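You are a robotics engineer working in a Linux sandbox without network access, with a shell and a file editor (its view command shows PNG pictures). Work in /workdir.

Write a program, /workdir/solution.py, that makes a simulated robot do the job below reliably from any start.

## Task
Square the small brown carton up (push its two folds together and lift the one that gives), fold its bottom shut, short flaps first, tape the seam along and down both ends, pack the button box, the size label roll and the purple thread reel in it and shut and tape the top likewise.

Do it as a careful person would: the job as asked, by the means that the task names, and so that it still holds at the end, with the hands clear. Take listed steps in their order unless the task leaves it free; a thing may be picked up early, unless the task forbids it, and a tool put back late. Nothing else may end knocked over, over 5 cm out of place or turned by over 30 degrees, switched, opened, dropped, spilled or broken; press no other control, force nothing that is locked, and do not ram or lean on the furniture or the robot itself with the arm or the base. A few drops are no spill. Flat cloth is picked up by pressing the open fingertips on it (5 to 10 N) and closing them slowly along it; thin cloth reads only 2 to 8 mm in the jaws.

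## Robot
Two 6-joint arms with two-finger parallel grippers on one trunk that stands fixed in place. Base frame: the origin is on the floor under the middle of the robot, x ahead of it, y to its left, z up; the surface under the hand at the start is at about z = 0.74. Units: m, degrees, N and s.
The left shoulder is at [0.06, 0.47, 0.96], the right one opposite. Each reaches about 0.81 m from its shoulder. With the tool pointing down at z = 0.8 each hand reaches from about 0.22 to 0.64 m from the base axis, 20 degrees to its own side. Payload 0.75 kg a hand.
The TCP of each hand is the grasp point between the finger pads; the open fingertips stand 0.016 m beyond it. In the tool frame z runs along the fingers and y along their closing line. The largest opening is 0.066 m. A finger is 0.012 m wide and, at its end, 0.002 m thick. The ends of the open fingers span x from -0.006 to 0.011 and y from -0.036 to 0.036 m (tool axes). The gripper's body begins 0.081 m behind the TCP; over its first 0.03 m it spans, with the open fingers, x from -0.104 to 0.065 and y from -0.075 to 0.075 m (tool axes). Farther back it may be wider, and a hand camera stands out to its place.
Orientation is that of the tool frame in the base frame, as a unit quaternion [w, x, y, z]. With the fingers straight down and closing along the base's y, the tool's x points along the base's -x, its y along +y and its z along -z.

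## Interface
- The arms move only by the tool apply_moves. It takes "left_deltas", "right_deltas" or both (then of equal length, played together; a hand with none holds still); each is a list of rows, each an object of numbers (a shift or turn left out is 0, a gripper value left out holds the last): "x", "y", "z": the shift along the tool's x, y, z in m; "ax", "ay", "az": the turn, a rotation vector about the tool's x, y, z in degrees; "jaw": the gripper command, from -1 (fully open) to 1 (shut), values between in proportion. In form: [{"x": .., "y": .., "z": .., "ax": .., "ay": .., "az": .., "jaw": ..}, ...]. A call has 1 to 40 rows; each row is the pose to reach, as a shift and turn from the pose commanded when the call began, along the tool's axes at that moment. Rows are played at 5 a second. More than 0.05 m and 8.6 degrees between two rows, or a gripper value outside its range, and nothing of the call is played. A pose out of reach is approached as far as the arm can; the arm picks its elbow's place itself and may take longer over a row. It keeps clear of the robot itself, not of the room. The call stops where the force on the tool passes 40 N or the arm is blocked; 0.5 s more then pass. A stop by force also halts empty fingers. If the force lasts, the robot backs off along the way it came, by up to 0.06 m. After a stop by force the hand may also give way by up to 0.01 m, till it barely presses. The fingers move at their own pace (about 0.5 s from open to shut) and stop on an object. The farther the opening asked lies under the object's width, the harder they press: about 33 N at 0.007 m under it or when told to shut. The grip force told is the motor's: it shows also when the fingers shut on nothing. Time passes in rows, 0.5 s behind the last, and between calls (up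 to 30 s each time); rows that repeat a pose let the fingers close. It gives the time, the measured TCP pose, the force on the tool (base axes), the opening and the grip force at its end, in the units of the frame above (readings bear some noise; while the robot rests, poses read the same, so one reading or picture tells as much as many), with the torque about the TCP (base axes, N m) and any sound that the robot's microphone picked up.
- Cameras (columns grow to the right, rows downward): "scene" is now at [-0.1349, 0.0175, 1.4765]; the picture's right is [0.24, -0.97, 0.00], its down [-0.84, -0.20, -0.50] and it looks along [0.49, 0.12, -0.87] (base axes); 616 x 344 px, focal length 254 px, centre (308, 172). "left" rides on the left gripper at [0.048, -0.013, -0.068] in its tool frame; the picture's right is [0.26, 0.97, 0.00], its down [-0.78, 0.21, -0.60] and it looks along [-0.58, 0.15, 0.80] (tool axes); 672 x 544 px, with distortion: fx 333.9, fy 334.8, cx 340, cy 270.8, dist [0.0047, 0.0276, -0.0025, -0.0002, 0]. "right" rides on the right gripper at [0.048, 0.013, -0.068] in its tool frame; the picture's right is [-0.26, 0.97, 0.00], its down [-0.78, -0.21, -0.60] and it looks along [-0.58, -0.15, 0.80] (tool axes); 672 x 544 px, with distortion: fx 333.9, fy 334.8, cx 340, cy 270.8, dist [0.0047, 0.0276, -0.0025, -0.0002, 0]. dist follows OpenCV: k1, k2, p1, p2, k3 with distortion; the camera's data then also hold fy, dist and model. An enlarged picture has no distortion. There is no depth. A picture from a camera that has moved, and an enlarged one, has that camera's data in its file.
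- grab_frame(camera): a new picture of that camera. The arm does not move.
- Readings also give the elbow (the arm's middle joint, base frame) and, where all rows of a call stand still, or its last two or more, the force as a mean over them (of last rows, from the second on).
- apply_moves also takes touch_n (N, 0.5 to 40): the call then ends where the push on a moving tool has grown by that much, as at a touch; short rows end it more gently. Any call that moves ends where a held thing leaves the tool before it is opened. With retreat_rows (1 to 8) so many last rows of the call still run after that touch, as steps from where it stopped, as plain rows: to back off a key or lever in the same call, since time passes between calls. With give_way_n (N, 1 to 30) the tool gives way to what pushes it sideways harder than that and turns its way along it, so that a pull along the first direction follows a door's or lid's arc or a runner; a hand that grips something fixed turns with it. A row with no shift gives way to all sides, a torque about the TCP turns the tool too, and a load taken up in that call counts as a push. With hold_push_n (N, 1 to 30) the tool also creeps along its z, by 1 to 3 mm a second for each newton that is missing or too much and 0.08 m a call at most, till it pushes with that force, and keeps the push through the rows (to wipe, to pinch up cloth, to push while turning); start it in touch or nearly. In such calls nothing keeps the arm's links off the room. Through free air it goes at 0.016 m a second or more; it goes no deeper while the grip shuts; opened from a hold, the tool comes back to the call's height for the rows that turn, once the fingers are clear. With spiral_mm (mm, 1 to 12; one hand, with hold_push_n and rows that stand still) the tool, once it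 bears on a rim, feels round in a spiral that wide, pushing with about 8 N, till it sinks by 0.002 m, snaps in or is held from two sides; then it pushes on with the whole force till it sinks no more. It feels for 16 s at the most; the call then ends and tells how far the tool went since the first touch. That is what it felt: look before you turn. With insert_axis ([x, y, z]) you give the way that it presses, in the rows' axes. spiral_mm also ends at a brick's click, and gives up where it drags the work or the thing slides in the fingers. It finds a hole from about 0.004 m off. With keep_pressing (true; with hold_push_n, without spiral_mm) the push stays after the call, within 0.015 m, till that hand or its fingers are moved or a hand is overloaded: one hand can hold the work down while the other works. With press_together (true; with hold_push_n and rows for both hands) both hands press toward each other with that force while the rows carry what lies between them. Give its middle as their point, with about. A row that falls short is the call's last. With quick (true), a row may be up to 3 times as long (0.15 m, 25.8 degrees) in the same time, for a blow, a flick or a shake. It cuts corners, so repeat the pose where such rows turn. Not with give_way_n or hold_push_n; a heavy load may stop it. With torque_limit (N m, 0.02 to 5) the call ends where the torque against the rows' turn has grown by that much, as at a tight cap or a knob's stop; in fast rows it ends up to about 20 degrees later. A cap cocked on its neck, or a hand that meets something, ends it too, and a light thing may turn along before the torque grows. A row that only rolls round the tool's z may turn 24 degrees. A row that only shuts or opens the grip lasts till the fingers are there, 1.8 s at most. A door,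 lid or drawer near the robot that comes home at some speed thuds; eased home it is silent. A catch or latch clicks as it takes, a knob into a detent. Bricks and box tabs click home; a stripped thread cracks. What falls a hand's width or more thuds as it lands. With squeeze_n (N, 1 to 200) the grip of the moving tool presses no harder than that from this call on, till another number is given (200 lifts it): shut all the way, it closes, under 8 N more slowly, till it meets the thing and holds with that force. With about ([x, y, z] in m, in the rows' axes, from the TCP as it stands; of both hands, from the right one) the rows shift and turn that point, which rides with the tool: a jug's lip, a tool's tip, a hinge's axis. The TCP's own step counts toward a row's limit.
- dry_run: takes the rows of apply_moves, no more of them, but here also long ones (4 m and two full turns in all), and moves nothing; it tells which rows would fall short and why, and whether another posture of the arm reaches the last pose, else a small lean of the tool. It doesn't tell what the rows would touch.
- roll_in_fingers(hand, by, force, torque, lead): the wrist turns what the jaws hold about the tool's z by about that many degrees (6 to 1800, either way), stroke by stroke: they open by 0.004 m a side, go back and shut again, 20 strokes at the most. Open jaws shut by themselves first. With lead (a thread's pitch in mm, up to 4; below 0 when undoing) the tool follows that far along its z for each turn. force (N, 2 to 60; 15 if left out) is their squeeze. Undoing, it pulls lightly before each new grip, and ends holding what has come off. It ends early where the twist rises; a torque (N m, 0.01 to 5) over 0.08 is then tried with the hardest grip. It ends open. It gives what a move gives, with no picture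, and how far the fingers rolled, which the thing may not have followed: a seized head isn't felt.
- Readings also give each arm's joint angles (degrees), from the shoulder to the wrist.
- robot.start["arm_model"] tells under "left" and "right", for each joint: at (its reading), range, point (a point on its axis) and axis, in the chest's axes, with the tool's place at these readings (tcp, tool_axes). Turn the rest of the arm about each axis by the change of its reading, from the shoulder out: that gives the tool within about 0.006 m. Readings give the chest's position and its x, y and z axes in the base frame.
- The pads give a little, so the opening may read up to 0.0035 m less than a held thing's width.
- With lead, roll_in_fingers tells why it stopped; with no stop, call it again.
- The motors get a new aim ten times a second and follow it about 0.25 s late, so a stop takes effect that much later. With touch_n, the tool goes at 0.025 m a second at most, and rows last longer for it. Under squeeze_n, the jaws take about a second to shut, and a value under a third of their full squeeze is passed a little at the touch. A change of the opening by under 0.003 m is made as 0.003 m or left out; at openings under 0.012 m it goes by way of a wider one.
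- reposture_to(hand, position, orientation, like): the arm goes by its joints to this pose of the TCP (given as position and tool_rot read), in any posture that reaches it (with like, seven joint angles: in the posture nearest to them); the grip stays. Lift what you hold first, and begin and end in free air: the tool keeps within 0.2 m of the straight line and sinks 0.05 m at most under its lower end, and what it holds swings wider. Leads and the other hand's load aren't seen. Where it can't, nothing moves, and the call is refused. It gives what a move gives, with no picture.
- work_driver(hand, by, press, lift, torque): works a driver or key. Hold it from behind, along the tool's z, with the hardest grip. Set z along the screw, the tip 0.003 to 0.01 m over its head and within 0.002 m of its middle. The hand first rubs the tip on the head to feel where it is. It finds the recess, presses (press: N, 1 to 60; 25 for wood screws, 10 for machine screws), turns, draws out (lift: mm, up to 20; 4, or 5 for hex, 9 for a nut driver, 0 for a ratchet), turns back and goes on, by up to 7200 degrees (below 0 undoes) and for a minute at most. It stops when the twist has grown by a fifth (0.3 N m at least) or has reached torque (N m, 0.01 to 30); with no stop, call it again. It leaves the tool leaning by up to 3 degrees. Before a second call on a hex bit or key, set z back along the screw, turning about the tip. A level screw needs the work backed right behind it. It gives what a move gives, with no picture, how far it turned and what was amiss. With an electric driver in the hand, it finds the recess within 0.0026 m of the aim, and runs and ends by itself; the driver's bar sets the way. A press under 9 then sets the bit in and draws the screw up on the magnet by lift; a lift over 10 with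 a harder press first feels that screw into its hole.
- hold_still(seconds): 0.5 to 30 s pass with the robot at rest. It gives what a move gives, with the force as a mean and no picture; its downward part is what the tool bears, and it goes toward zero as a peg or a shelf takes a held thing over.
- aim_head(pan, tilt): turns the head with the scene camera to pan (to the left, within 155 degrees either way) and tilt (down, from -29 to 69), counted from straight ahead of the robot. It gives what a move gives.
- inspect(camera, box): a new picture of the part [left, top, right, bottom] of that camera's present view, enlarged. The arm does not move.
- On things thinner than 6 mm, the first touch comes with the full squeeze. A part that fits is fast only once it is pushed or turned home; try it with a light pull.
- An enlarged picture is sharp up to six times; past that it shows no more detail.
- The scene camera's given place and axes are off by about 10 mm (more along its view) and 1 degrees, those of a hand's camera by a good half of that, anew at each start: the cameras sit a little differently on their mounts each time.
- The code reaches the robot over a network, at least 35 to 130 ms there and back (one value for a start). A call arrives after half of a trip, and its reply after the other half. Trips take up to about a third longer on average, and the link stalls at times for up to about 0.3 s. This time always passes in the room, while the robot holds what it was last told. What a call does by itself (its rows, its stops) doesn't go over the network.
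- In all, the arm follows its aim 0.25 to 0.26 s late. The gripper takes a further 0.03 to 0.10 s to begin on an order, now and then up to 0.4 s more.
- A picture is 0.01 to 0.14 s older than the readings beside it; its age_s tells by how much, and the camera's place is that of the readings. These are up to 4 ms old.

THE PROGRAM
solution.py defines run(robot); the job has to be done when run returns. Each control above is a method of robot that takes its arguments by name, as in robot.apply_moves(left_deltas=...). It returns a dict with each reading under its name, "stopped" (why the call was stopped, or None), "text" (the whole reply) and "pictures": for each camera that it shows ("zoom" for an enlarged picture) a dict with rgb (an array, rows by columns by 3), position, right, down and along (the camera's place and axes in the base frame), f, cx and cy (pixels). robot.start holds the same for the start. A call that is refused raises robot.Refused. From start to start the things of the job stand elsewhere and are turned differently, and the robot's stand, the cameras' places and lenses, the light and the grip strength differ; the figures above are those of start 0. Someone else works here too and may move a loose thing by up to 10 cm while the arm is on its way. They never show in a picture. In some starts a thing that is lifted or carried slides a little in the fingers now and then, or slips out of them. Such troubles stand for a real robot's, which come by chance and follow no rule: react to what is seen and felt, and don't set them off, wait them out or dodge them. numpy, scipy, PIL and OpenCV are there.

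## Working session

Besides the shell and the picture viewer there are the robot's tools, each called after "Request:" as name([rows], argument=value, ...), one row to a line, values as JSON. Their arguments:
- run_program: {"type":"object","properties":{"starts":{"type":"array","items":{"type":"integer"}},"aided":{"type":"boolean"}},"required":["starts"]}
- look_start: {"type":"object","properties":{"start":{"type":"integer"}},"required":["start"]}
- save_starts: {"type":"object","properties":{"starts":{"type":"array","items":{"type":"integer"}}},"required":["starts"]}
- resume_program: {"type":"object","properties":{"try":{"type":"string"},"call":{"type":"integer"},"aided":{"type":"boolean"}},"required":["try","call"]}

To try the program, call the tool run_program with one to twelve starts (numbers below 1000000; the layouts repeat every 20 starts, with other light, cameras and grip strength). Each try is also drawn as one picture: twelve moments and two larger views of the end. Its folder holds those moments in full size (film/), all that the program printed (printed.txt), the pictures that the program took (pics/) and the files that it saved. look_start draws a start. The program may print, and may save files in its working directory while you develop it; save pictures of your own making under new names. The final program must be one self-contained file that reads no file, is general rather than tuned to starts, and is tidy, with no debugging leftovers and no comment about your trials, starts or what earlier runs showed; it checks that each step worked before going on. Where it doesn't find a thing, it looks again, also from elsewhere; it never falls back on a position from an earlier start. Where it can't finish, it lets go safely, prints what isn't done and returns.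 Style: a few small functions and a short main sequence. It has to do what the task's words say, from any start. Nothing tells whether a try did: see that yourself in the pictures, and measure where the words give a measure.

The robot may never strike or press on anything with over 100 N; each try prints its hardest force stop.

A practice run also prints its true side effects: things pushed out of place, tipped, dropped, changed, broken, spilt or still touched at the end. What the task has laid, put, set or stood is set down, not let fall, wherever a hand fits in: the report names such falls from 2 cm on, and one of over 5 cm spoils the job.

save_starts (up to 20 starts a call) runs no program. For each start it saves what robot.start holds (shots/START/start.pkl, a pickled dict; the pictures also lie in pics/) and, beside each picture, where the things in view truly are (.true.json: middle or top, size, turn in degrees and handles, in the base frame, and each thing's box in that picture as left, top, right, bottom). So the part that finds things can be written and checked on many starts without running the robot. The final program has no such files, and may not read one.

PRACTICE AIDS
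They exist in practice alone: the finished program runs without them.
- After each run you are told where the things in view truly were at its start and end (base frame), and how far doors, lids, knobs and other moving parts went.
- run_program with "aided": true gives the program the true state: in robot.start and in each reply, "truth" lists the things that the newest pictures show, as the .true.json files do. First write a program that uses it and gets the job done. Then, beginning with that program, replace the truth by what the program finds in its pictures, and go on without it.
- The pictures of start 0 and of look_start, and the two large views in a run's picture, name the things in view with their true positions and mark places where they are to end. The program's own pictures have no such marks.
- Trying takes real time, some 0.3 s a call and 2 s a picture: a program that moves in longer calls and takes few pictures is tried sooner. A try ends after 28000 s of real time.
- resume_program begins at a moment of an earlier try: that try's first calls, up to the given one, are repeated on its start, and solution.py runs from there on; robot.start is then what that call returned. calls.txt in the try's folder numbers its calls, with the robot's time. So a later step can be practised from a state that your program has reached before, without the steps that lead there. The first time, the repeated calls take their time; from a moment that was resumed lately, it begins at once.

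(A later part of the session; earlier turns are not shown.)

```bash
cd /workdir && ls && wc -l src/* && cat src/a_arm.py
```

```text
build.sh
dev
fake.py
fake2.py
fk.sh
fn.sh
hd.sh
heard.py
lg.sh
lib.py
ls.sh
mk.sh
mont.py
names.py
ortho.py
pics
runs
shots
sl.sh
solution.py
src
start0
t
tp.sh
tr.sh
trial.sh
trs.sh
zs.sh
  397 src/a_arm.py
  336 src/b_see.py
  145 src/c_cal.py
  275 src/d_square.py
  318 src/e_shut.py
  151 src/f_goods.py
   33 src/z_main.py
 1655 total
"""Squares up a flat carton, tapes its bottom, packs three things in it and tapes it shut.

All poses are those of the fingertips, in the base frame: (position, tool axes, jaw opening).
The scene camera and the arms' joint offsets are calibrated against each other at the start.
"""
from contextlib import contextmanager, suppress
from dataclasses import dataclass, replace
from itertools import cycle, product

import cv2
import numpy as np
from scipy.optimize import least_squares, minimize
from scipy.spatial.transform import Rotation

X, Y, Z = np.eye(3)
TABLE = 0.74
DECK_EDGE, DECK_TOP = 0.176, 0.845
OPEN, SHUT = 0.066, 0.0
TCP_TO_TIP = 0.016


class Failed(Exception):
    """A step that could not be done."""


class Dropped(Failed):
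    """What a hand was to carry has been missed or has slipped out of it."""


# ---------------------------------------------------------------- geometry

def sin(degrees):
    return np.sin(np.radians(degrees))


def cos(degrees):
    return np.cos(np.radians(degrees))


def norm(vector):
    return float(np.linalg.norm(vector))


def unit(vector):
    return np.asarray(vector, float) / norm(vector)


def heading(yaw):
    return np.array([cos(yaw), sin(yaw), 0.0])


def yaw_of(vector):
    return float(np.degrees(np.arctan2(vector[1], vector[0])))


def wrap(angle, period=360):
    return (angle + period / 2) % period - period / 2


def at_height(point, z):
    return np.array([point[0], point[1], z], float)


def rot(axis, degrees):
    return Rotation.from_rotvec(unit(axis) * np.radians(degrees)).as_matrix()


def turn_between(first, second):
    """The rotation vector, in degrees and in the axes of the first, that leads to the second."""
    return np.degrees(Rotation.from_matrix(first.T @ second).as_rotvec())


def frame(fingers, closing):
    """Tool axes with the fingers along a direction and the closing line as near to another as can be."""
    z = unit(fingers)
    y = unit(closing - z * (z @ closing))
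    return np.column_stack([np.cross(y, z), y, z])


def aim(yaw, pitch):
    """Tool axes with the fingers toward yaw, pitched down, the closing line level and the big camera on top."""
    return frame(cos(pitch) * heading(yaw) - sin(pitch) * Z, heading(yaw + 90))


def cuboid(xs, ys, zs):
    return np.array(list(product(xs, ys, zs)), float)


def cylinder(radius, heights, x=0.0, y=0.0):
    return np.array([[x + radius * cos(a), y + radius * sin(a), z] for z in heights for a in range(0, 360, 15)])


# points on the open fingers, their rail, the small camera and the big one
HAND_HULL = np.vstack([*(cuboid(np.linspace(-1, 1, 3) * (0.005 + 0.4 * d), (-0.036 - d / 3, 0.036 + d / 3), (-d,)) for d in (0, 0.02, 0.04)),
                       cuboid((-0.028, 0.028), np.linspace(-0.075, 0.075, 7), (-0.097, -0.116)),
                       cuboid((0.065,), (-0.028, 0, 0.028), (-0.084, -0.116)),
                       cuboid((-0.11, -0.07), (-0.035, 0, 0.035), (-0.116, -0.156))])


# ---------------------------------------------------------------- arms

class Arm:
    """One arm: its kinematics, the pose that it is meant to have and the pose that it was last sent."""
    UPPER, FORE, HAND, KINK, REACH = 0.30594, 0.3, 0.21575, 11.25, 0.602
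    LIMITS = np.array([[-175, 175], [-104, 100], [2, 178], [-175, 175], [8, 126], [-175, 175]], float)
    FRICTION = np.array([0.18, 0.62, 0.4, 0.2, 0.15, 0.22])
    DROOP = np.array([0, 0.5, 0, 0, 0, 0])
    ELBOW_FLEX = 3.5

    def __init__(self, rig, name):
        self.rig, self.name = rig, name
        self.side = 1 if name == 'left' else -1
        self.shoulder = np.array([0.06, 0.47 * self.side, 0.96])
        self.offsets = np.zeros(6)
        self.hull, self.carrying, self.jaw = HAND_HULL, False, OPEN
        self.adopt()

    def links(self, q):
        """The level direction of the arm's plane, and the forearm's axes."""
        out = heading(-self.side * q[0])
        fore, across = sin(q[1] + q[2]) * out + cos(q[1] + q[2]) * Z, np.cross(Z, out)
        return out, np.column_stack([np.cross(across, fore), across, fore])

    def forward(self, q):
        out, fore = self.links(q)
        wrist = [-self.side * q[3], q[4], -self.side * q[5]]
        axes = fore @ Rotation.from_euler('ZYZ', wrist, degrees=True).as_matrix()
        elbow = self.shoulder + self.UPPER * (sin(q[1] + self.KINK) * out + cos(q[1] + self.KINK) * Z)
        return elbow + self.FORE * fore[:, 2] + self.HAND * axes[:, 2], axes

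    def stretch(self, p, R):
        """The way from the shoulder to the wrist, its angle from upright, and how much farther the arm would reach."""
        d = p - self.HAND * R[:, 2] - self.shoulder
        slope = np.degrees(np.arccos(d[2] / norm(d)))
        return d, slope, min(self.REACH, (self.UPPER + self.FORE) * cos(max(0, slope - 81))) - norm(d)

    def inverse(self, p, R, near=None):
        """Joint angles for a pose, or for the nearest one in reach; without near, the wrist is not flipped."""
        d, slope, spare = self.stretch(p, R)
        span = norm(d) + min(0, spare)
        upper, fore = (np.degrees(np.arccos((a * a + span * span - b * b) / (2 * a * span)))
                       for a, b in ((self.UPPER, self.FORE), (self.FORE, self.UPPER)))
        arm = [-self.side * yaw_of(d), slope - upper - self.KINK, upper + fore + self.KINK]
        M = self.links(arm)[1].T @ R
        q = np.array([*arm, -self.side * yaw_of(M[:, 2]), np.degrees(np.arccos(np.clip(M[2, 2], -1, 1))),
                      -self.side * yaw_of(M[2] * [-1, 1, 0])])
        if near is None:
            return q
        flipped = q * [1, 1, 1, 1, -1, 1] + [0, 0, 0, 180, 0, 180]
        return near + min((wrap(k - near) for k in (q, flipped)), key=norm)

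    def error(self, q):
        """By how much the true joint angles exceed their readings."""
        out, fore = self.links(q)
        lever = out @ (self.FORE * fore[:, 2] + self.HAND * self.forward(q)[1][:, 2])
        return self.offsets + [0, 0, self.ELBOW_FLEX * (lever - 0.36), 0, 0, 0]

    def margin(self, poses):
        """How easily a path is followed: the least room, in degrees or mm, to a joint limit or to full stretch."""
        q = np.degrees(np.unwrap(np.radians([self.inverse(p, R) for p, R, *_ in poses]), axis=0))
        spare = min(self.stretch(p, R)[2] for p, R, *_ in poses)
        return min((q - self.LIMITS[:, 0]).min(), (self.LIMITS[:, 1] - q).min(), 1000 * spare)

    def lowest(self, p, R):
        return p[2] + (self.hull @ R[2]).min()

    def deck_room(self, p, R):
        """How far the hand keeps off the robot's deck, as the robot itself reckons it."""
        q = self.inverse(p, R)
        p, R = self.forward(q - self.error(q))
        corners = p + self.hull @ R.T
        return np.maximum(corners[:, 0] - DECK_EDGE, corners[:, 2] - DECK_TOP).min()

    def reading(self, name):
        return self.rig.last[f'{self.name}_{name}']

    def read_joints(self):
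        w, x, y, z = self.reading('tool_rot')
        R = Rotation.from_quat([x, y, z, w]).as_matrix()
        coarse = np.delete(self.reading('joint angles'), 2)
        return self.inverse(np.array(self.reading('position')) + TCP_TO_TIP * R[:, 2], R, coarse)

    def measured(self):
        """The pose that the hand truly has."""
        q = self.read_joints()
        return self.forward(q + self.error(q))

    def where(self, point=(0, 0, 0)):
        p, R = self.measured()
        return p + R @ point

    def raw(self, q):
        """The TCP pose that the motors read at these motor angles."""
        p, R = self.forward(q)
        return p - TCP_TO_TIP * R[:, 2], R

    def adopt(self):
        """Takes the measured pose as the one meant, as the robot does after a stop."""
        q = self.read_joints()
        self.q, self.sent = q + self.error(q), self.raw(q)
        self.p, self.R = self.forward(self.q)
        self.bias, self.sliding, self.in_step = np.zeros(3), np.zeros(6), False

    def command(self, p, R, jaw):
        """Makes a pose the one meant and gives what to send for it, allowing for offsets, droop and friction."""
        q = self.inverse(p + self.bias, R, self.q)
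        self.sliding = np.clip(self.sliding + (q - self.q) / 0.08, -1, 1)
        self.p, self.R, self.jaw, self.q = p, R, jaw, q
        motor = q - self.error(q) - self.DROOP + self.FRICTION * self.sliding
        motor[2] = max(motor[2], 18.0)
        return self.raw(motor)

    def row(self, start, pose, jaw):
        values = (*(start[1].T @ (pose[0] - start[0])), *turn_between(start[1], pose[1]), 1 - 2 * jaw / OPEN)
        return dict(zip(('x', 'y', 'z', 'ax', 'ay', 'az', 'jaw'), map(float, values)))

    def move(self, p=None, R=None, jaw=None, **options):
        return self.rig.move({self: [(p, R, jaw)]}, **options)

    def shift(self, by, **options):
        return self.move(self.p + by, **options)

    def follow(self, path, **options):
        return self.rig.move({self: path}, **options)

    def creep(self, points):
        """Goes through points that lie close together, correcting its aim at each."""
        for p in points:
            self.move(p, step=0.003)
            self.bias = self.bias + 0.8 * (self.p - self.where())

    def feel(self):
        """Lowers the hand bit by bit till it sinks no more, and gives that height."""
        heights = []
        for step in [0.007] + 24 * [0.0035]:
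            self.shift(-step * Z, step=0.004)
            heights.append(self.where()[2])
            if len(heights) > 2 and heights[-3] - heights[-1] < 0.0015:
                self.move(at_height(self.p, heights[-1]))
                return heights[-1]
        raise Failed('nothing was felt under the hand')

    def lower(self, p):
        """Goes down to a point or till it meets something; the joints' friction may feel the same, but not three times."""
        for _ in range(3):
            if self.move(p, step=0.005, touch_n=15):
                return

    def grip(self, jaw):
        """Sets the opening, slowly."""
        self.hull, self.carrying = HAND_HULL, False
        for _ in range(3):
            width = min(self.reading('width'), OPEN)
            steps = max(1, int(abs(jaw - width) / 0.005))
            if self.follow([(None, None, float(w)) for w in np.linspace(width, jaw, steps + 1)[1:].clip(0, OPEN)]):
                return

    def take(self, least_width):
        """Shuts the fingers on something that is to be carried."""
        self.grip(SHUT)
        self.carrying = True
        if self.reading('width') < least_width:
            raise Dropped('the fingers shut on nothing')


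def fill_in(arm, path):
    """The way points of a path, behind the arm's present pose, with what is left out kept from before."""
    poses = [(arm.p, arm.R, arm.jaw)]
    for point in path:
        point = tuple(point) + (None,) * (3 - len(point))
        poses.append(tuple(old if new is None else new for new, old in zip(point, poses[-1])))
    return poses


def subdivide(paths, step, turn):
    """Cuts the arms' paths alike into rows that shift and turn no more than step and turn."""
    full = {arm: fill_in(arm, path) for arm, path in paths.items()}
    rows = {arm: [] for arm in paths}
    for k in range(len(next(iter(paths.values())))):
        legs = {arm: (poses[k + 1][0] - poses[k][0], turn_between(poses[k][1], poses[k + 1][1])) for arm, poses in full.items()}
        count = int(max(max(norm(d) / step, norm(r) / turn) for d, r in legs.values()) + 0.999) or 1
        for arm, (d, r) in legs.items():
            (p, R, _), jaw = full[arm][k], full[arm][k + 1][2]
            rows[arm] += [(p + d * t, R @ Rotation.from_rotvec(np.radians(r) * t).as_matrix(), jaw)
                          for t in np.arange(1, count + 1) / count]
    return rows


class Rig:
    """The robot: both arms, the scene camera and what was heard."""
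    PARK = {'left': np.array([0.27, 0.36, 1.06]), 'right': np.array([0.27, -0.54, 1.06])}

    def __init__(self, robot):
        self.robot, self.last, self.heard = robot, robot.start, ''
        self.left, self.right = Arm(self, 'left'), Arm(self, 'right')
        self.camera_error, self.colour_gain, self.scene = np.zeros(6), np.ones(3), robot.start['pictures']['scene']
        self.carton = self.gun = self.gun_home = self.grip = self.aside = self.goods = self.spot = self.back = None

    def call(self, name, **arguments):
        reply = getattr(self.robot, name)(**arguments)
        if 'left_position' in reply:
            self.last = reply
        self.heard += str(reply.get('heard') or '')
        return reply

    def wait(self, seconds):
        self.call('hold_still', seconds=seconds)

    def move(self, paths, step=0.03, turn=5.5, **options):
        """Plays {arm: [pose, ...]} for one arm or both together; tells whether it ran to its end."""
        rows = subdivide(paths, step, turn)
        for first in range(0, len(next(iter(rows.values()))), 28):
            deltas = {}
            for arm, poses in rows.items():
                start = arm.sent
                deltas[f'{arm.name}_deltas'] = []
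                for p, R, jaw in poses[first:first + 28]:
                    arm.sent = arm.command(p, R, jaw)
                    deltas[f'{arm.name}_deltas'].append(arm.row(start, arm.sent, jaw))
            reply = self.call('apply_moves', **deltas, **options)
            if reply['stopped'] or 'out of reach' in reply['text']:
                for arm in rows:
                    arm.adopt()
                if 'held thing' in str(reply['stopped']) and any(arm.carrying for arm in rows):
                    raise Dropped('something slipped out of the fingers')
                return False
        return True

    def settle(self, *arms, point=(0, 0, 0), within=0.0015):
        """Corrects the aim of hands in free air till they stand where they are meant to."""
        for _ in range(4):
            misses = {arm: arm.p + arm.R @ point - arm.where(point) for arm in arms}
            misses = {arm: miss for arm, miss in misses.items() if norm(miss) > within}
            if not misses:
                return
            for arm, miss in misses.items():
                arm.bias = arm.bias + 0.8 * miss * min(1, 0.015 / norm(miss))
            self.move({arm: [()] for arm in misses})

    def travel(self, goals):
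        """Goes by the joints to {arm: pose} through free air, no lower than the lower end."""
        ends = {arm: arm.inverse(*goal[:2]) for arm, goal in goals.items()}
        count = 1 + int(max(np.abs(q - arm.q).max() for arm, q in ends.items()) / 4)
        paths = {}
        for arm, q in ends.items():
            poses = [arm.forward(k) for k in np.linspace(arm.q, q, count + 1)]
            floor = min(arm.lowest(*poses[0]), arm.lowest(*poses[-1]))
            paths[arm] = [(p + max(0, floor - arm.lowest(p, R)) * Z, R, *goals[arm][2:]) for p, R in poses[1:]]
            arm.bias = np.zeros(3)
        if not self.move(paths):
            raise Failed('an arm was held up on its way')

    def park(self, *arms, clear=0.99):
        """Lifts the hands to a clear height and takes them out of the camera's view."""
        self.move({arm: [(arm.p + max(0, min(0.14, clear - arm.lowest(arm.p, arm.R))) * Z,)] for arm in arms})
        self.travel({arm: (self.PARK[arm.name], aim(-40 * arm.side, 75)) for arm in arms})
        for arm in arms:
            if not arm.in_step:
                x, y, z, w = map(float, Rotation.from_matrix(arm.sent[1]).as_quat())
                self.call('reposture_to', hand=arm.name, position=arm.sent[0].tolist(), orientation=[w, x, y, z],
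                          like=np.insert(arm.q, 2, 0).tolist())
                arm.in_step = True

    def withdraw(self):
        """Lets go of whatever is held and parks the hands."""
        for arm in (self.right, self.left):
            if arm.carrying:
                arm.grip(OPEN)
            if norm(arm.p - self.PARK[arm.name]) > 0.02:
                self.park(arm)

    @contextmanager
    def attempt(self):
        """A piece of work that is given up where its thing slips away; the hands are parked after it."""
        with suppress(Dropped):
            yield
        self.withdraw()

    def turn_head(self, pan):
        """Turns the head, and with it the camera's error."""
        self.call('aim_head', pan=pan, tilt=52)
        pictures = self.scene, self.call('grab_frame', camera='scene')['pictures']['scene']
        before, after = (np.array([picture[k] for k in ('right', 'down', 'along')]) for picture in pictures)
        self.scene, self.camera_error = pictures[1], (self.camera_error.reshape(2, 3) @ before.T @ after).ravel()

    def overview(self, pan):
        self.turn_head(pan)
        return self.look(at_height(0.56 * heading(pan) - 0.1 * X, TABLE), 0.5)

    def look(self, point, half_width):
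        """An enlarged picture of the scene round a point."""
        whole = View(self.scene, self.camera_error, self.colour_gain)
        half = whole.f * half_width / norm(point - whole.origin) * np.array([1, 0.56])
        middle = np.clip(whole.project(point), half, whole.val.shape[::-1] - half)
        box = [int(k) for k in (*(middle - half), *(middle + half))]
        return View(self.call('inspect', camera='scene', box=box)['pictures']['zoom'], self.camera_error, self.colour_gain)
```

```bash
cd /workdir && cat src/d_square.py
```

```text
# ---------------------------------------------------------------- squaring up

SEAM_YAW = -33
WALL_MIDDLE = RIM_ON_FLAPS - HEIGHT / 2
PINCH_DEPTH = 0.036


def pin(flat, height):
    """The left hand's pose just short of the ledge by which the lower board sticks out."""
    v = flat.axes[1]
    return flat.point(0.108, -EDGE - 0.008, height), rot(v, -28) @ frame(sin(27) * v - cos(27) * Z, v)


def flat_place(rig, flat, spare=0.0):
    """The nearest place where the flat carton lies clear of the deck and the gun and in both hands' reach."""
    y = np.clip(flat.fold[1], max(-0.075, rig.gun.middle[1] + 0.473), 0.16)
    least_x = 0.41 - rig.left.deck_room(*pin(Flat(np.array([0.41, y, TABLE]), -90), 0.01))
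    least_x += np.clip(rig.back - EDGE - least_x, 0.009, 0.018) + spare
    return Flat(np.array([np.clip(flat.point(0.16)[0], least_x, 0.48), y, TABLE]), -90)


def drag(rig, ways, press):
    """Leads something under pressed fingertips along the easiest way, (arm, [first pose, last pose]); it turns only as it slides."""
    arm, ((start, R), (end, turned)) = max(ways, key=lambda way: min(8, way[0].margin(way[1])))
    rig.travel({arm: (start + 0.055 * Z, R, OPEN)})
    arm.move(start)
    rig.settle(arm)
    pressed = arm.feel() - press
    detour = (start + end) / 2 - max(0, 0.04 - norm(end - start) / 2) * Y
    arm.follow([(at_height(start, pressed),), (at_height(detour, pressed), turned), (at_height(end, pressed),)], step=0.005, turn=1.5)
    for _ in range(2):
        arm.shift((end - arm.where()) * [1, 1, 0], step=0.003)
    arm.move(at_height(arm.where(), start[2] + 0.015), step=0.005)
    rig.park(arm)


def drag_into_reach(rig, spare):
    """Drags the flat carton to where both hands can get at it."""
    for attempt in range(5):
        flat = see_flat(rig)
        goal = flat_place(rig, flat, spare)
        near = norm(goal.point(0.16) - flat.point(0.16)) < 0.012 + 0.003 * attempt and abs(goal.yaw - flat.yaw) < 5 + 2 * attempt
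        room, meant = (rig.left.deck_room(*pin(place, 0.01)) for place in (flat, goal))
        if near and room > min(meant, 0.018 + spare) - 0.006 - 0.002 * attempt:
            return
        drag(rig, [(arm, [(f.point(along, 0, 0.025), aim(f.yaw + 90, 90)) for f in (flat, goal)])
                   for along in (0.155, 0.2, 0.11) for arm in (rig.right, rig.left)], 0.012 + 0.003 * attempt)
    raise Failed('the carton could not be brought into reach')


def lifter(flat, lower_tip, pitch, jaw=OPEN):
    """The right hand with its lower fingertip at a point, set to lift the carton's right fold."""
    (u, v), slant = flat.axes, np.interp(flat.fold[1], [-0.02, 0.11], [30, 10])
    R = rot(v, -pitch) @ frame(sin(slant) * v - cos(slant) * u, Z)
    return lower_tip + jaw / 2 * R[:, 1], R, jaw


def lifter_arc(flat, angles):
    """The right hand's way round the crease between the two lower walls."""
    radii, pitches = np.interp(angles, [0, 60], [0.115, 0.106]), np.interp(angles, [15, 40], [38, 30])
    return [lifter(flat, flat.point(LENGTH + r * cos(a), -0.07, r * sin(a)), pitch) for a, r, pitch in zip(angles, radii, pitches)]


def pin_ledge(arm, v, height):
    """Sets the fingertips on the ledge, from a height over the table, and presses; tells whether they got there."""
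    start, R = arm.p, arm.R
    ledge = at_height(start, arm.feel() + height)
    arm.move(ledge + 0.016 * Z - 0.003 * v, R, step=0.005)
    arm.creep([ledge + ahead * v + up * Z for ahead, up in ((-0.002, 0.009), (0, 0.004), (0.003, 0.001), (0.006, 0), (0.01, 0), (0.014, -0.001))])
    if arm.where()[2] > ledge[2] + 0.005:
        return False
    arm.follow([(arm.p + 0.004 * v - 0.008 * Z,), (arm.p + 0.008 * v - 0.024 * Z,)], step=0.002)
    return True


def lift_fold(rig, flat, pin_height):
    """The left hand pins the lower board by the ledge that sticks out; the right pushes its fold in and up."""
    left, right, (u, v) = rig.left, rig.right, flat.axes
    (ledge, R), beside = pin(flat, 0.02), lifter(flat, flat.point(LENGTH + WIDTH + 0.008, -0.07, 0.02), 38)
    ready = {left: (ledge, R, SHUT), right: beside}
    rig.travel({arm: (p + 0.1 * Z + 0.02 * v, R, jaw) for arm, (p, R, jaw) in ready.items()})
    rig.move({arm: [pose] for arm, pose in ready.items()}, step=0.02)
    rig.settle(left, right)
    floor = replace(flat, fold=flat.fold + (right.feel() - beside[0][2] + 0.02) * Z)
    opened = False
    if pin_ledge(left, v, pin_height):
        right.follow(lifter_arc(floor, [0]), step=0.004)
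        rig.move({right: lifter_arc(floor, np.linspace(2, 48, 24)), left: [(left.p + k * v,) for k in np.linspace(0, 0.012, 24)]})
        opened = see_lifted(rig, flat).opening > 35
        right.follow(lifter_arc(floor, np.linspace(48, 12, 14)))
    right.shift(0.05 * u + 0.015 * Z, step=0.01)
    left.follow([(left.p + 0.024 * Z - 0.016 * v,), (left.p + 0.04 * Z - 0.03 * v,), (left.p + 0.13 * Z - 0.03 * v,)], step=0.006)
    rig.park(left, right)
    return opened


def stands(rig, expected):
    """Whether the carton is seen to stand where it was put."""
    flat, rig.carton = rig.carton, expected
    with suppress(Failed):
        box = see_box(rig, 'angle')
        if norm(box.middle - expected.middle) < 0.05 and box.angle < 45:
            return True
    rig.carton = flat
    return False


def tipping_path(flat):
    """The right hand's way under the upper long flap and up with it, while the jaws close."""
    (u, v), slant = flat.axes, np.interp(flat.fold[1], [0.05, 0.16], [5, 20])
    level, height = frame(cos(slant) * v - sin(slant) * u, -Z), WIDTH * sin(flat.opening) + 1.5 * BOARD
    steep, R = (rot(u, -pitch) @ level for pitch in (52, 38))
    lower_tip = flat.point(0.165, -EDGE - 0.008, height - 0.022)
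    path = [(lower_tip - OPEN / 2 * steep[:, 1] + up * Z, steep, OPEN) for up in (0.09, 0.03, 0)]
    for tilt, jaw in zip(np.linspace(0, 38, 12), np.linspace(OPEN, SHUT, 12)):
        path.append((flat.point(0.165, EDGE) + rot(u, -tilt) @ (height * Z - (2 * EDGE - PINCH_DEPTH) * v), R, jaw))
    return path


def stand_up(rig, flat):
    """Takes the opened carton by its upper long flap and stands it on its top flaps."""
    arm, path = rig.right, tipping_path(flat)
    fold = np.array([min(0.45, rig.back - 0.145), min(flat.fold[1] - 0.02, max(rig.gun.middle[1] + 0.37, -0.04)), TABLE])
    box = Box(fold - 0.157 * Y, -97, flat.opening)
    p = box.wall(0, 1)[0] - 0.052 * box.axes[0] + (FLAP - PINCH_DEPTH) * Z
    R = rot(Z, box.yaw - flat.yaw) @ rot(flat.axes[0], -52) @ path[-1][1]
    rig.travel({arm: path[0]})
    arm.move(*path[1], step=0.015)
    rig.settle(arm, within=0.003)
    arm.follow(path[2:], step=0.007)
    arm.grip(SHUT)
    arm.follow([(arm.p + 0.045 * Z,), (p + 0.025 * Z, R)], step=0.012, turn=4)
    rig.settle(arm, within=0.003)
    arm.move(p - 0.002 * Z, step=0.003)
    arm.grip(0.04)
    arm.shift(-0.06 * R[:, 2], step=0.01)
    rig.park(arm)
    return stands(rig, box)


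def open_and_stand(rig):
    for attempt, pin_height in enumerate((0.0065, 0.0055, 0.0075, 0.0045, 0.0065, 0.0055)):
        drag_into_reach(rig, min(0.004 * attempt, 0.012))
        if lift_fold(rig, rig.carton, pin_height) and stand_up(rig, see_lifted(rig, rig.carton)):
            return
    raise Failed('the carton would not open')


def overbend(rig, box, angle):
    """Pushes the two folds together, with the flanks of the shut fingers, till the walls stand at an angle."""
    arms, folds = (rig.left, rig.right), [at_height(box.corner(k, k), WALL_MIDDLE) for k in (-1, 1)]
    line = unit(folds[1] - folds[0])
    flanks = {arm: np.array([0, -0.012 * arm.side, -0.025]) for arm in arms}

    def push(by, share=0.5, **options):
        rig.move({rig.left: [(rig.left.p + share * by * line,)], rig.right: [(rig.right.p - (1 - share) * by * line,)]}, **options)

    def excess():
        diagonal = norm(LENGTH * X + WIDTH * heading(angle)) + BOARD
        return norm(rig.left.where(flanks[rig.left]) - rig.right.where(flanks[rig.right])) - diagonal

    turns = {rig.left: aim(yaw_of(line) + 52, 25), rig.right: aim(yaw_of(line) + 138, 30)}
    rig.travel({arm: (fold - turns[arm] @ flanks[arm] - 0.025 * arm.side * line + 0.13 * Z, turns[arm], SHUT)
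                for arm, fold in zip(arms, folds)})
    rig.move({arm: [(arm.p - 0.13 * Z,)] for arm in arms}, step=0.02)
    rig.settle(*arms)
    push(0.05, step=0.004)
    push(excess(), share=0.15, step=0.004)
    for _ in range(3):
        push(np.clip(excess(), 0, 0.02), step=0.002)
    rig.wait(30)
    rig.carton = Box(at_height(sum(arm.where(flanks[arm]) for arm in arms) / 2, TABLE), yaw_of(line) - 37)
    push(-0.14, step=0.004)
    rig.park(*arms, clear=1.0)


def square_up(rig):
    angle = 128
    for _ in range(4):
        box = see_box(rig, 'angle')
        if box.angle > 86:
            return
        overbend(rig, box, angle)
        angle += 3
    raise Failed('the carton would not stay square')


def carrying_paths(box, middle, turn):
    """The ways in which a hand that pinches one of the upright flaps can shift and turn the carton."""
    stages = [replace(box, middle=box.middle + k * (middle - box.middle), yaw=box.yaw + k * turn) for k in np.linspace(0, 1, 9)]
    upright = [(0, 1), (0, -1)] + [(1, 0), (-1, 0)] * (not any(box.short_flaps))
    for side, flip, lean in product(upright, (1, -1), (0, -25, 25)):
        walls = [stage.wall(*side) for stage in stages]
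        yield [(hinge + 0.03 * Z, rot(inward, lean) @ frame(-Z, flip * inward)) for hinge, inward in walls]


def work_spot(rig):
    """Where the carton is folded and taped: in the left hand's reach, off the leaflet, and beside the goods if may be."""
    x = np.clip(rig.back - 0.19, 0.34, 0.41)
    beside_goods = min([thing.middle[1] - 0.17 for thing in rig.goods], default=0)
    return np.array([x, np.clip(beside_goods, 0.7 * x - 0.408, -0.11), TABLE])


def set_in_place(rig):
    """Turns the carton, by an upright flap, so that its seam runs as the tape gun needs it."""
    arm, spot, lead = rig.right, rig.spot, 0
    for attempt in range(5):
        box = see_box(rig, 'angle')
        turn = wrap(SEAM_YAW - box.yaw, 180)
        if norm(spot - box.middle) < 0.013 + 0.003 * attempt and abs(turn) < 4 + attempt and abs(box.angle - WALL_ANGLE[box.rim]) < 10:
            rig.carton = replace(box, yaw=SEAM_YAW - turn, angle=WALL_ANGLE[box.rim])
            return
        lead += turn * (attempt > 0 and abs(turn) < 10)
        turn += lead
        turns = [turn] + [turn - 180 * np.sign(turn)] * int(abs(turn) > 70)
        turn, path = max(((t, path) for t in turns for path in carrying_paths(box, spot, t)),
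                         key=lambda way: min(arm.margin(way[1]), 25) + 40 * -way[1][0][1][2, 2])
        (p, R), end = path[0], path[-1][0]
        rig.travel({arm: (p + 0.08 * Z, R, 0.05)})
        arm.move(p, step=0.012)
        rig.settle(arm)
        arm.grip(SHUT)
        arm.follow([(p + 0.014 * Z, R) for p, R in path] + [(end,)], step=0.015, turn=4)
        arm.grip(0.045)
        arm.shift(0.07 * Z, step=0.015)
        rig.carton = replace(box, middle=spot, yaw=box.yaw + turn, angle=WALL_ANGLE[box.rim])
        rig.park(arm)
    raise Failed('the carton could not be turned')


def carry(rig, box, way):
    """Clasps two opposite corners with the open jaws of both hands and leads the carton through (middle, turn, roll)."""
    arms, (u, v) = (rig.left, rig.right), box.axes
    axis, half_diagonal = unit(u - v), (box.corner(1, -1) - box.corner(-1, 1)) / 2

    def poses(gap, middle, turn=0.0, roll=0.0):
        M, pitch = rot(Z, turn) @ rot(axis, roll), 37 * cos(roll)
        return {arm: (middle + arm.side * M @ ((0.033 - 0.006 * abs(sin(pitch))) * axis - half_diagonal - gap * unit(half_diagonal)),
                      M @ aim(yaw_of(arm.side * axis), pitch) @ rot(Z, 180), OPEN) for arm in arms}

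    def go(gap, stages, step):
        rig.move({arm: [poses(gap, *stage)[arm] for stage in stages] for arm in arms}, step=step)

    rig.travel(poses(0.04, way[0][0] + 0.14 * Z))
    go(0.04, way[:1], 0.015)
    rig.settle(*arms)
    go(-0.014, way[:1], 0.004)
    go(-0.014, way[1:], 0.007)
    go(0.035, way[-1:], 0.005)
    rig.park(*arms)


def bring_back(rig):
    """Carries the folded carton back to its place if it has strayed."""
    for attempt in range(3):
        box = see_box(rig, 'long_flaps')
        turn = wrap(SEAM_YAW - box.yaw, 180)
        box = rig.carton = replace(box, yaw=SEAM_YAW - turn)
        if norm(box.middle - rig.spot) < 0.025 + 0.005 * attempt and abs(turn) < 8 + 2 * attempt:
            return
        start, end = (at_height(p, box.rim - HEIGHT / 2) for p in (box.middle, rig.spot))
        carry(rig, box, [(start,), (start + 0.015 * Z,), (end + 0.015 * Z, turn), (end - 0.003 * Z, turn)])
        rig.carton = replace(box, middle=rig.spot, yaw=SEAM_YAW)
    raise Failed('the carton could not be put straight')


def turn_over(rig):
    box, aloft = see_box(rig), np.array([0.42, -0.12, 0.95])
    start, end = at_height(box.middle, WALL_MIDDLE - 0.018), at_height(box.middle, RIM_ON_BOTTOM - HEIGHT / 2 + 0.018)
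    turn = -41 - box.yaw
    carry(rig, box, [(start,), (start + 0.09 * Z,), *((aloft, turn, roll) for roll in np.linspace(0, 180, 38)),
                     (end + 0.09 * Z, turn, 180), (end - 0.004 * Z, turn, 180)])
    rig.carton = Box(box.middle, box.yaw + turn - 90, WALL_ANGLE[RIM_ON_BOTTOM], RIM_ON_BOTTOM)
```

```bash
cd /workdir && cat src/e_shut.py
```

```text
# ---------------------------------------------------------------- folding

def bending_path(hinge, inward, upright, lean, fold):
    """The hand first leans over with the pinched flap, then opens and presses it on with the outer fingertip."""
    axis = np.cross(Z, inward)
    # fold, lean, jaw and how far below the flap the hand aims
    keys = [(0, 0, 0, 0.002), (lean, lean, 0, 0.01), (lean + 4, lean, 0.008, 0.01), (lean + 17, lean - 6, 0.04, 0.009), (fold, 0, 0.04, 0.005)]
    stages = np.vstack([np.linspace(a, b, count + 1)[1:] for a, b, count in zip(keys, keys[1:], (11, 1, 4, 10))])
    return [(hinge + rot(axis, a) @ (0.043 * Z - 0.0015 * inward) - load * Z + rot(axis, b) @ inward * jaw / 2, rot(axis, b) @ upright, jaw)
            for a, b, jaw, load in stages]


def bend_flap(rig, hinge, inward, lean, fold):
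    arm = rig.right
    upright = max((frame(-Z, k * inward) for k in (1, -1)), key=lambda R: arm.margin(bending_path(hinge, inward, R, 25, fold)))
    path = max((bending_path(hinge, inward, upright, lean - less, fold) for less in (0, 3, 6, 9)), key=lambda way: min(0, arm.margin(way)))
    rig.travel({arm: (hinge + 0.1 * Z, upright, 0.045)})
    arm.move(hinge + 0.043 * Z, step=0.012)
    rig.settle(arm)
    arm.grip(SHUT)
    arm.follow(path, step=0.01, turn=6)


def crease(rig, hinge, inward):
    """Straddles the wall and its bent flap and squeezes them together; tells whether the flap stayed under the finger."""
    arm, astride = rig.right, hinge + 0.011 * inward
    arm.move(astride + 0.045 * Z, jaw=OPEN)
    rig.settle(arm)
    arm.move(astride - 0.027 * Z, step=0.008)
    arm.move(astride - 0.034 * Z, jaw=0.052, step=0.002)
    rig.settle(arm)
    arm.grip(0.03)
    creased = arm.reading('width') < 0.038
    rig.wait(30 if creased else 0.5)
    arm.grip(0.05 if creased else OPEN)
    arm.shift(0.07 * Z, step=0.004)
    return creased


def fold_short_flap(rig, side):
    """Bends a short flap in and creases it against its wall; tells whether it stays down."""
    arm, box = rig.right, see_box(rig)
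    hinge, inward = box.wall(side, 0)
    hinge = hinge + 0.015 * box.axes[1]
    bend_flap(rig, hinge, inward, 58, 115)
    arm.shift(0.06 * Z, step=0.008)
    creased = any(crease(rig, hinge - back * inward, inward) for back in (0, 0.005, 0.009))
    rig.carton = box.with_flap('short_flaps', side, 90 if creased else 60)
    rig.park(arm, clear=box.rim + FLAP + 0.03)
    return creased


def fold_short_flaps(rig):
    set_in_place(rig)
    for side in (-1, 1):
        if not any(fold_short_flap(rig, side) for _ in range(3)):
            raise Failed('a short flap would not stay folded')


def fold_long_flap(rig, arm, first):
    """Lays the shut fingers' underside on the edge of the long flap on the arm's side and leads that edge down."""
    box, load = rig.carton, 0.028 if arm is rig.left else 0.015
    hinge, inward = box.wall(0, arm.side)

    def pose(fold, below):
        R = aim(box.yaw + 33 - 90 * arm.side, np.interp(fold, [35, 85], [10, 45]))
        return hinge + FLAP * (cos(fold) * Z + sin(fold) * inward) - R @ [0.0105, 0, -0.017] - below * Z, R, SHUT

    rig.travel({arm: pose(first, -0.04 - FLAP * (1 - cos(first)))})
    arm.move(*pose(first, -0.01), step=0.01)
    rig.settle(arm)
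    arm.follow([pose(first + 2, 0.004), pose(first + 8, 0.6 * load)], step=0.004)
    arm.follow([pose(fold, load) for fold in np.linspace(first + 16, 90, 12)], step=0.004)
    rig.wait(20)
    arm.follow([pose(80, 0), pose(55, -0.01), pose(55, -0.05)], step=0.006)
    rig.carton = box.with_flap('long_flaps', arm.side, 55)
    rig.park(arm, clear=0)


def fold_long_flaps(rig):
    set_in_place(rig)
    for _ in range(6):
        standing = [(arm, fold) for arm, fold in zip((rig.right, rig.left), see_box(rig, 'long_flaps').long_flaps) if fold < 34]
        if not standing:
            return
        arm, fold = standing[0]
        fold_long_flap(rig, arm, max(0, fold))
    raise Failed('the long flaps did not stay folded')


# ---------------------------------------------------------------- taping

# the gun lies on its side: x from the handle toward the roller, z along the roller
GUN_GRIP = np.array([0.0583, 0, 0.0107]), frame(sin(40) * X - cos(40) * Z, -Y)
ROLLER = np.array([0.2345, -0.031, 0.029])
GUN_TAPE = [np.vstack([cylinder(0.0125, (0.005, 0.053), *ROLLER[:2]), cuboid((0.1717,), (0.053,), (0.005, 0.053))]),
            cylinder(0.0505, (0.005, 0.053), 0.128, 0.028)]
GUN_HULL = np.vstack([*GUN_TAPE, cuboid((-0.06,), (-0.011, 0.011), (0.011, 0.047))])


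def in_hand(points, grip):
    """Points of the gun in the tool's frame."""
    return (points - grip[0]) @ grip[1]


def gun_pose(box, grip, along, above_rim, pitch, across=0.0, skew=0.0):
    """The hand's pose that puts the gun's roller at a place on the seam's line, with the gun pitched down."""
    u, v = heading(box.yaw + skew), heading(box.yaw + skew + 90)
    nose = cos(pitch) * u - sin(pitch) * Z
    R = np.column_stack([nose, np.cross(-v, nose), -v]) @ grip[1]
    return box.point(along, across, above_rim) - R @ in_hand(ROLLER, grip), R


def gun_aloft(rig):
    """The pose by way of which the gun is carried to the carton and back."""
    y = min(rig.gun.middle[1], rig.carton.middle[1] - 0.38)
    return gun_pose(Box(np.array([0.45, y, TABLE]), SEAM_YAW), GUN_GRIP, 0, 0.05, 65)


def gun_lying(rig, gun, grip=GUN_GRIP):
    """The hand's way from above down to the lying gun, rolled a little where the wrist would be at its limit."""
    p = gun.point(*grip[0])
    ways = [[(p + up * Z, rot(Z, gun.yaw) @ rot(X, roll) @ rot(Y, -raised) @ GUN_GRIP[1]) for up, raised in ((0.075, 10), (0.045, 4), (0, 0))]
            for roll in (0, 4, -4)]
    return max(ways, key=lambda way: min(0, rig.right.margin(way)))


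def see_grip(rig):
    """Notes how the gun sits in the hand, seen against the bare table beside the carton; tells whether it is fit to work with."""
    def grip(k):
        return GUN_GRIP[0] + k[0] * X, rot(Y, k[1]) @ GUN_GRIP[1]

    def solids(k):
        return [p + in_hand(points, grip(k)) @ R.T for points in GUN_TAPE]

    arm, (p, R) = rig.right, gun_pose(rig.carton, GUN_GRIP, 0.12, 0.87 - rig.carton.rim, 85, across=-0.17)
    height = max(arm.p[2], gun_aloft(rig)[0][2])
    arm.follow([(at_height(arm.p, height),), (at_height(p, height), R), (p,)])
    view, (p, R) = rig.look(arm.where(in_hand(ROLLER, GUN_GRIP)) + 0.03 * Z, 0.25), arm.measured()
    votes = view.votes(view.card | view.masks['red'])
    fits = [climb(lambda k: view.support(solids(k), votes), [0, turn], [0.004, 1.5]) for turn in (-3, -12, 6)]
    slid, turned = max(fits, key=lambda k: view.support(solids(k), votes))
    rig.grip = grip((slid, turned))
    return abs(slid) < 0.02 and -24 < turned < 6


def take_gun(rig):
    """Picks the gun up and sees how it sits; tells whether it is fit to work with."""
    arm, (above, near, lying) = rig.right, gun_lying(rig, rig.gun)
    rig.travel({arm: (*above, OPEN)})
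    arm.move(*near, step=0.012)
    rig.settle(arm)
    if has_moved(rig, rig.gun) or not arm.move(*lying, step=0.005):
        raise Dropped('the tape gun is not where it was')
    rig.gun_home = rig.gun_home or replace(rig.gun)
    arm.take(0.016)
    arm.hull = np.vstack([HAND_HULL, in_hand(GUN_HULL, GUN_GRIP)])
    arm.follow([near, above], step=0.01)
    rig.travel({arm: gun_aloft(rig)})
    return see_grip(rig)


def put_gun_back(rig):
    see_grip(rig)
    arm, (above, near, lying) = rig.right, gun_lying(rig, rig.gun_home, rig.grip)
    arm.move(*gun_aloft(rig))
    rig.travel({arm: above})
    rig.settle(arm)
    arm.follow([near, lying], step=0.005)
    arm.grip(OPEN)
    arm.follow([near, above], step=0.015)
    rig.park(arm, clear=0)


def sliding_paths(gun, home):
    """The ways in which a hand that holds the handle from above can slide the lying gun home."""
    turn = wrap(home.yaw - gun.yaw)
    stages = [replace(gun, middle=gun.point(0.09) + k * (home.point(0.09) - gun.point(0.09)) - 0.09 * heading(gun.yaw + k * turn),
                      yaw=gun.yaw + k * turn) for k in np.linspace(0, 1, 13)]
    for count, flip, lean in product((13, 7), (1, -1), (0, 20, 40, -15)):
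        R = frame(sin(lean) * X - cos(lean) * Z, flip * Y)
        yield [(stage.point(0.035 + 0.0005 * lean, 0, 0.014), rot(Z, stage.yaw) @ R) for stage in stages[:count]]


def tidy_gun(rig):
    """Finds the gun, and slides it back to where it was first found if it has fallen elsewhere."""
    arm, home = rig.right, rig.gun_home
    for _ in range(4):
        locate(rig, rig.gun)
        if home is None or norm(rig.gun.point(0.09) - home.point(0.09)) < 0.025 and abs(wrap(rig.gun.yaw - home.yaw)) < 12:
            return
        path = max(sliding_paths(rig.gun, home), key=lambda way: min(5, arm.margin(way)) + len(way) / 3)
        rig.travel({arm: (path[0][0] + 0.09 * Z, path[0][1], OPEN)})
        rig.settle(arm)
        arm.move(path[0][0], step=0.008)
        arm.grip(SHUT)
        arm.follow([(p + 0.004 * Z, R) for p, R in path] + path[-1:], step=0.012, turn=4)
        arm.grip(OPEN)
        rig.park(arm)


def hold_down(rig, along, across, above, R, jaw):
    """Brings the left fingertips in from the side and presses; tells whether the top is shut under them."""
    arm, box = rig.left, rig.carton
    rig.travel({arm: (box.point(along, 0.11, 0.07), R, jaw)})
    arm.move(box.point(along, 0.075, above))
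    rig.settle(arm, within=0.003)
    arm.move(box.point(along, across, above), step=0.012)
    arm.move(box.point(along, across, -0.029), step=0.004)
    miss = arm.where() - box.point(along, across)
    return miss[2] < 0.02 and abs(miss @ box.axes[1]) < 0.016


def hold_shut(rig):
    """Presses the long flaps down with the open left hand, one finger on each."""
    for across in (-0.003, 0.004, -0.01):
        box = see_box(rig, 'long_flaps')
        if hold_down(rig, -0.05, across, 0.07, aim(box.yaw - 28, 52), OPEN):
            rig.carton = replace(box, long_flaps=(90, 90))
            return True
        let_up(rig)
    return False


def let_up(rig):
    arm = rig.left
    arm.move(at_height(arm.p, max(arm.where()[2], rig.carton.rim) + 0.022), step=0.005)
    arm.follow([(arm.p + 0.09 * rig.carton.axes[1] + up * Z,) for up in (0, 0.04)])


def roll(rig, *places, step=0.004):
    """Leads the gun's roller through places on the seam's line; gives where it ends up: along, across and above it."""
    box = replace(rig.carton, middle=rig.carton.point(0, rig.aside))
    rig.right.follow([gun_pose(box, rig.grip, *place) for place in places], step=step, turn=2.5)
    return (rig.right.where(in_hand(ROLLER, rig.grip)) - box.point(0)) @ rot(Z, box.yaw)


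def tape_far_end(rig):
    """Rolls up the far wall, harder each time, till the tape is heard to come off the roll, and over the edge."""
    for load in (0.023, 0.027, 0.031):
        square = 0.006, see_box(rig).angle - 91.5
        roll(rig, (0.135, 0.05, 90, -0.15), (0.135, 0.05, 101), (0.13, -0.055, 101, *square), step=0.015)
        rig.settle(rig.right, point=in_hand(ROLLER, rig.grip))
        rig.heard, pressed = '', 0.088
        for above in (-0.055, -0.049, -0.045, -0.03, -0.008):
            pressed = max(0.088, roll(rig, (pressed, above, 101, *square))[0]) - load
        if rig.heard.count('rip') > 1 and rig.heard.endswith('rip'):
            roll(rig, (0.084, 0.01, 97), (0.084, 0.029, 97), (0.072, 0.029, 97))
            return True
        roll(rig, (0.135, -0.008, 97), (0.135, 0.05, 97), (0.135, 0.05, 90, -0.17), step=0.012)
    return False


def tape_top(rig):
    """Rolls along the seam; half way, the left hand changes over from before the roller to behind it."""
    rig.heard = ''
    _, drift, height = roll(rig, (0.072, -0.002, 97, -0.005))
    across, pressed = -0.002 - 0.8 * drift, height - 0.016
    roll(rig, (0.068, pressed, 97, across), (-0.005, pressed, 97, across))
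    let_up(rig)
    roll(rig, (-0.02, pressed, 80, across))
    hold_down(rig, 0.05, 0.01, 0.025, aim(rig.carton.yaw - 65, 26), SHUT)
    roll(rig, (-0.1, pressed, 85, across), (-0.115, 0.005, 85, 0.004))
    return 'snap' not in rig.heard


def tape_near_end(rig):
    """Turns the gun round the edge, rolls down the near wall, harder till the tape is heard, and pulls away till it parts."""
    slant, pressed, load = (39, 0.009), -0.082, 0.025
    lag = roll(rig, (-0.122, 0.008, 70, 0.009), (-0.132, 0.008, *slant))[0] + 0.132
    roll(rig, *[(-0.132 - max(0, lag), above, *slant) for above in (0.008, -0.018)])
    rig.heard = ''
    for above in (-0.017, -0.018, -0.021, -0.028, -0.037, -0.048):
        pressed = min(-0.08, roll(rig, (pressed, above, *slant))[0]) + load
        load = min(0.031, load + 0.003 * ('rip' not in rig.heard))
    roll(rig, (-0.135, -0.048, 45), (-0.15, 0, 60), (-0.15, 0.06, 65), step=0.008)


def tape_seam(rig, aside):
    """Holds the flaps down and lays one strip; tells whether the tape was heard to run all the way."""
    rig.aside = aside
    if not hold_shut(rig):
        return False
    ran = tape_far_end(rig) and tape_top(rig)
    if ran:
        tape_near_end(rig)
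    else:
        rig.right.shift(0.08 * Z, step=0.008)
    let_up(rig)
    rig.park(rig.left, clear=0)
    return ran


def tape_shows(rig):
    """Whether the tape is seen to lie all along the seam and down the near wall."""
    box = see_box(rig)
    view, across = rig.look(box.point(0, 0, -0.03), 0.22), (-0.01, 0.01)
    patches = [cuboid((along, along + 0.02), across, (0,)) for along in np.arange(-0.08, 0.07, 0.02)]
    patches += [cuboid((-LENGTH / 2 - BOARD,), across, (-depth, -depth - 0.012)) for depth in (0.008, 0.02)]
    return min(view.share([np.array([box.point(*corner) for corner in patch])], view.tape) for patch in patches) > 0.6


def tape(rig):
    """Tapes the seam, anew and a little to one side where the strip falls short, and leaves the gun in its place."""
    sides = cycle((0, 0.008, -0.007))
    tidy_gun(rig)
    for _ in range(8):
        bring_back(rig)
        ran = False
        with rig.attempt():
            ran = take_gun(rig) and tape_seam(rig, next(sides))
            put_gun_back(rig)
        tidy_gun(rig)
        if ran and tape_shows(rig):
            return
    raise Failed('the tape would not hold')
```

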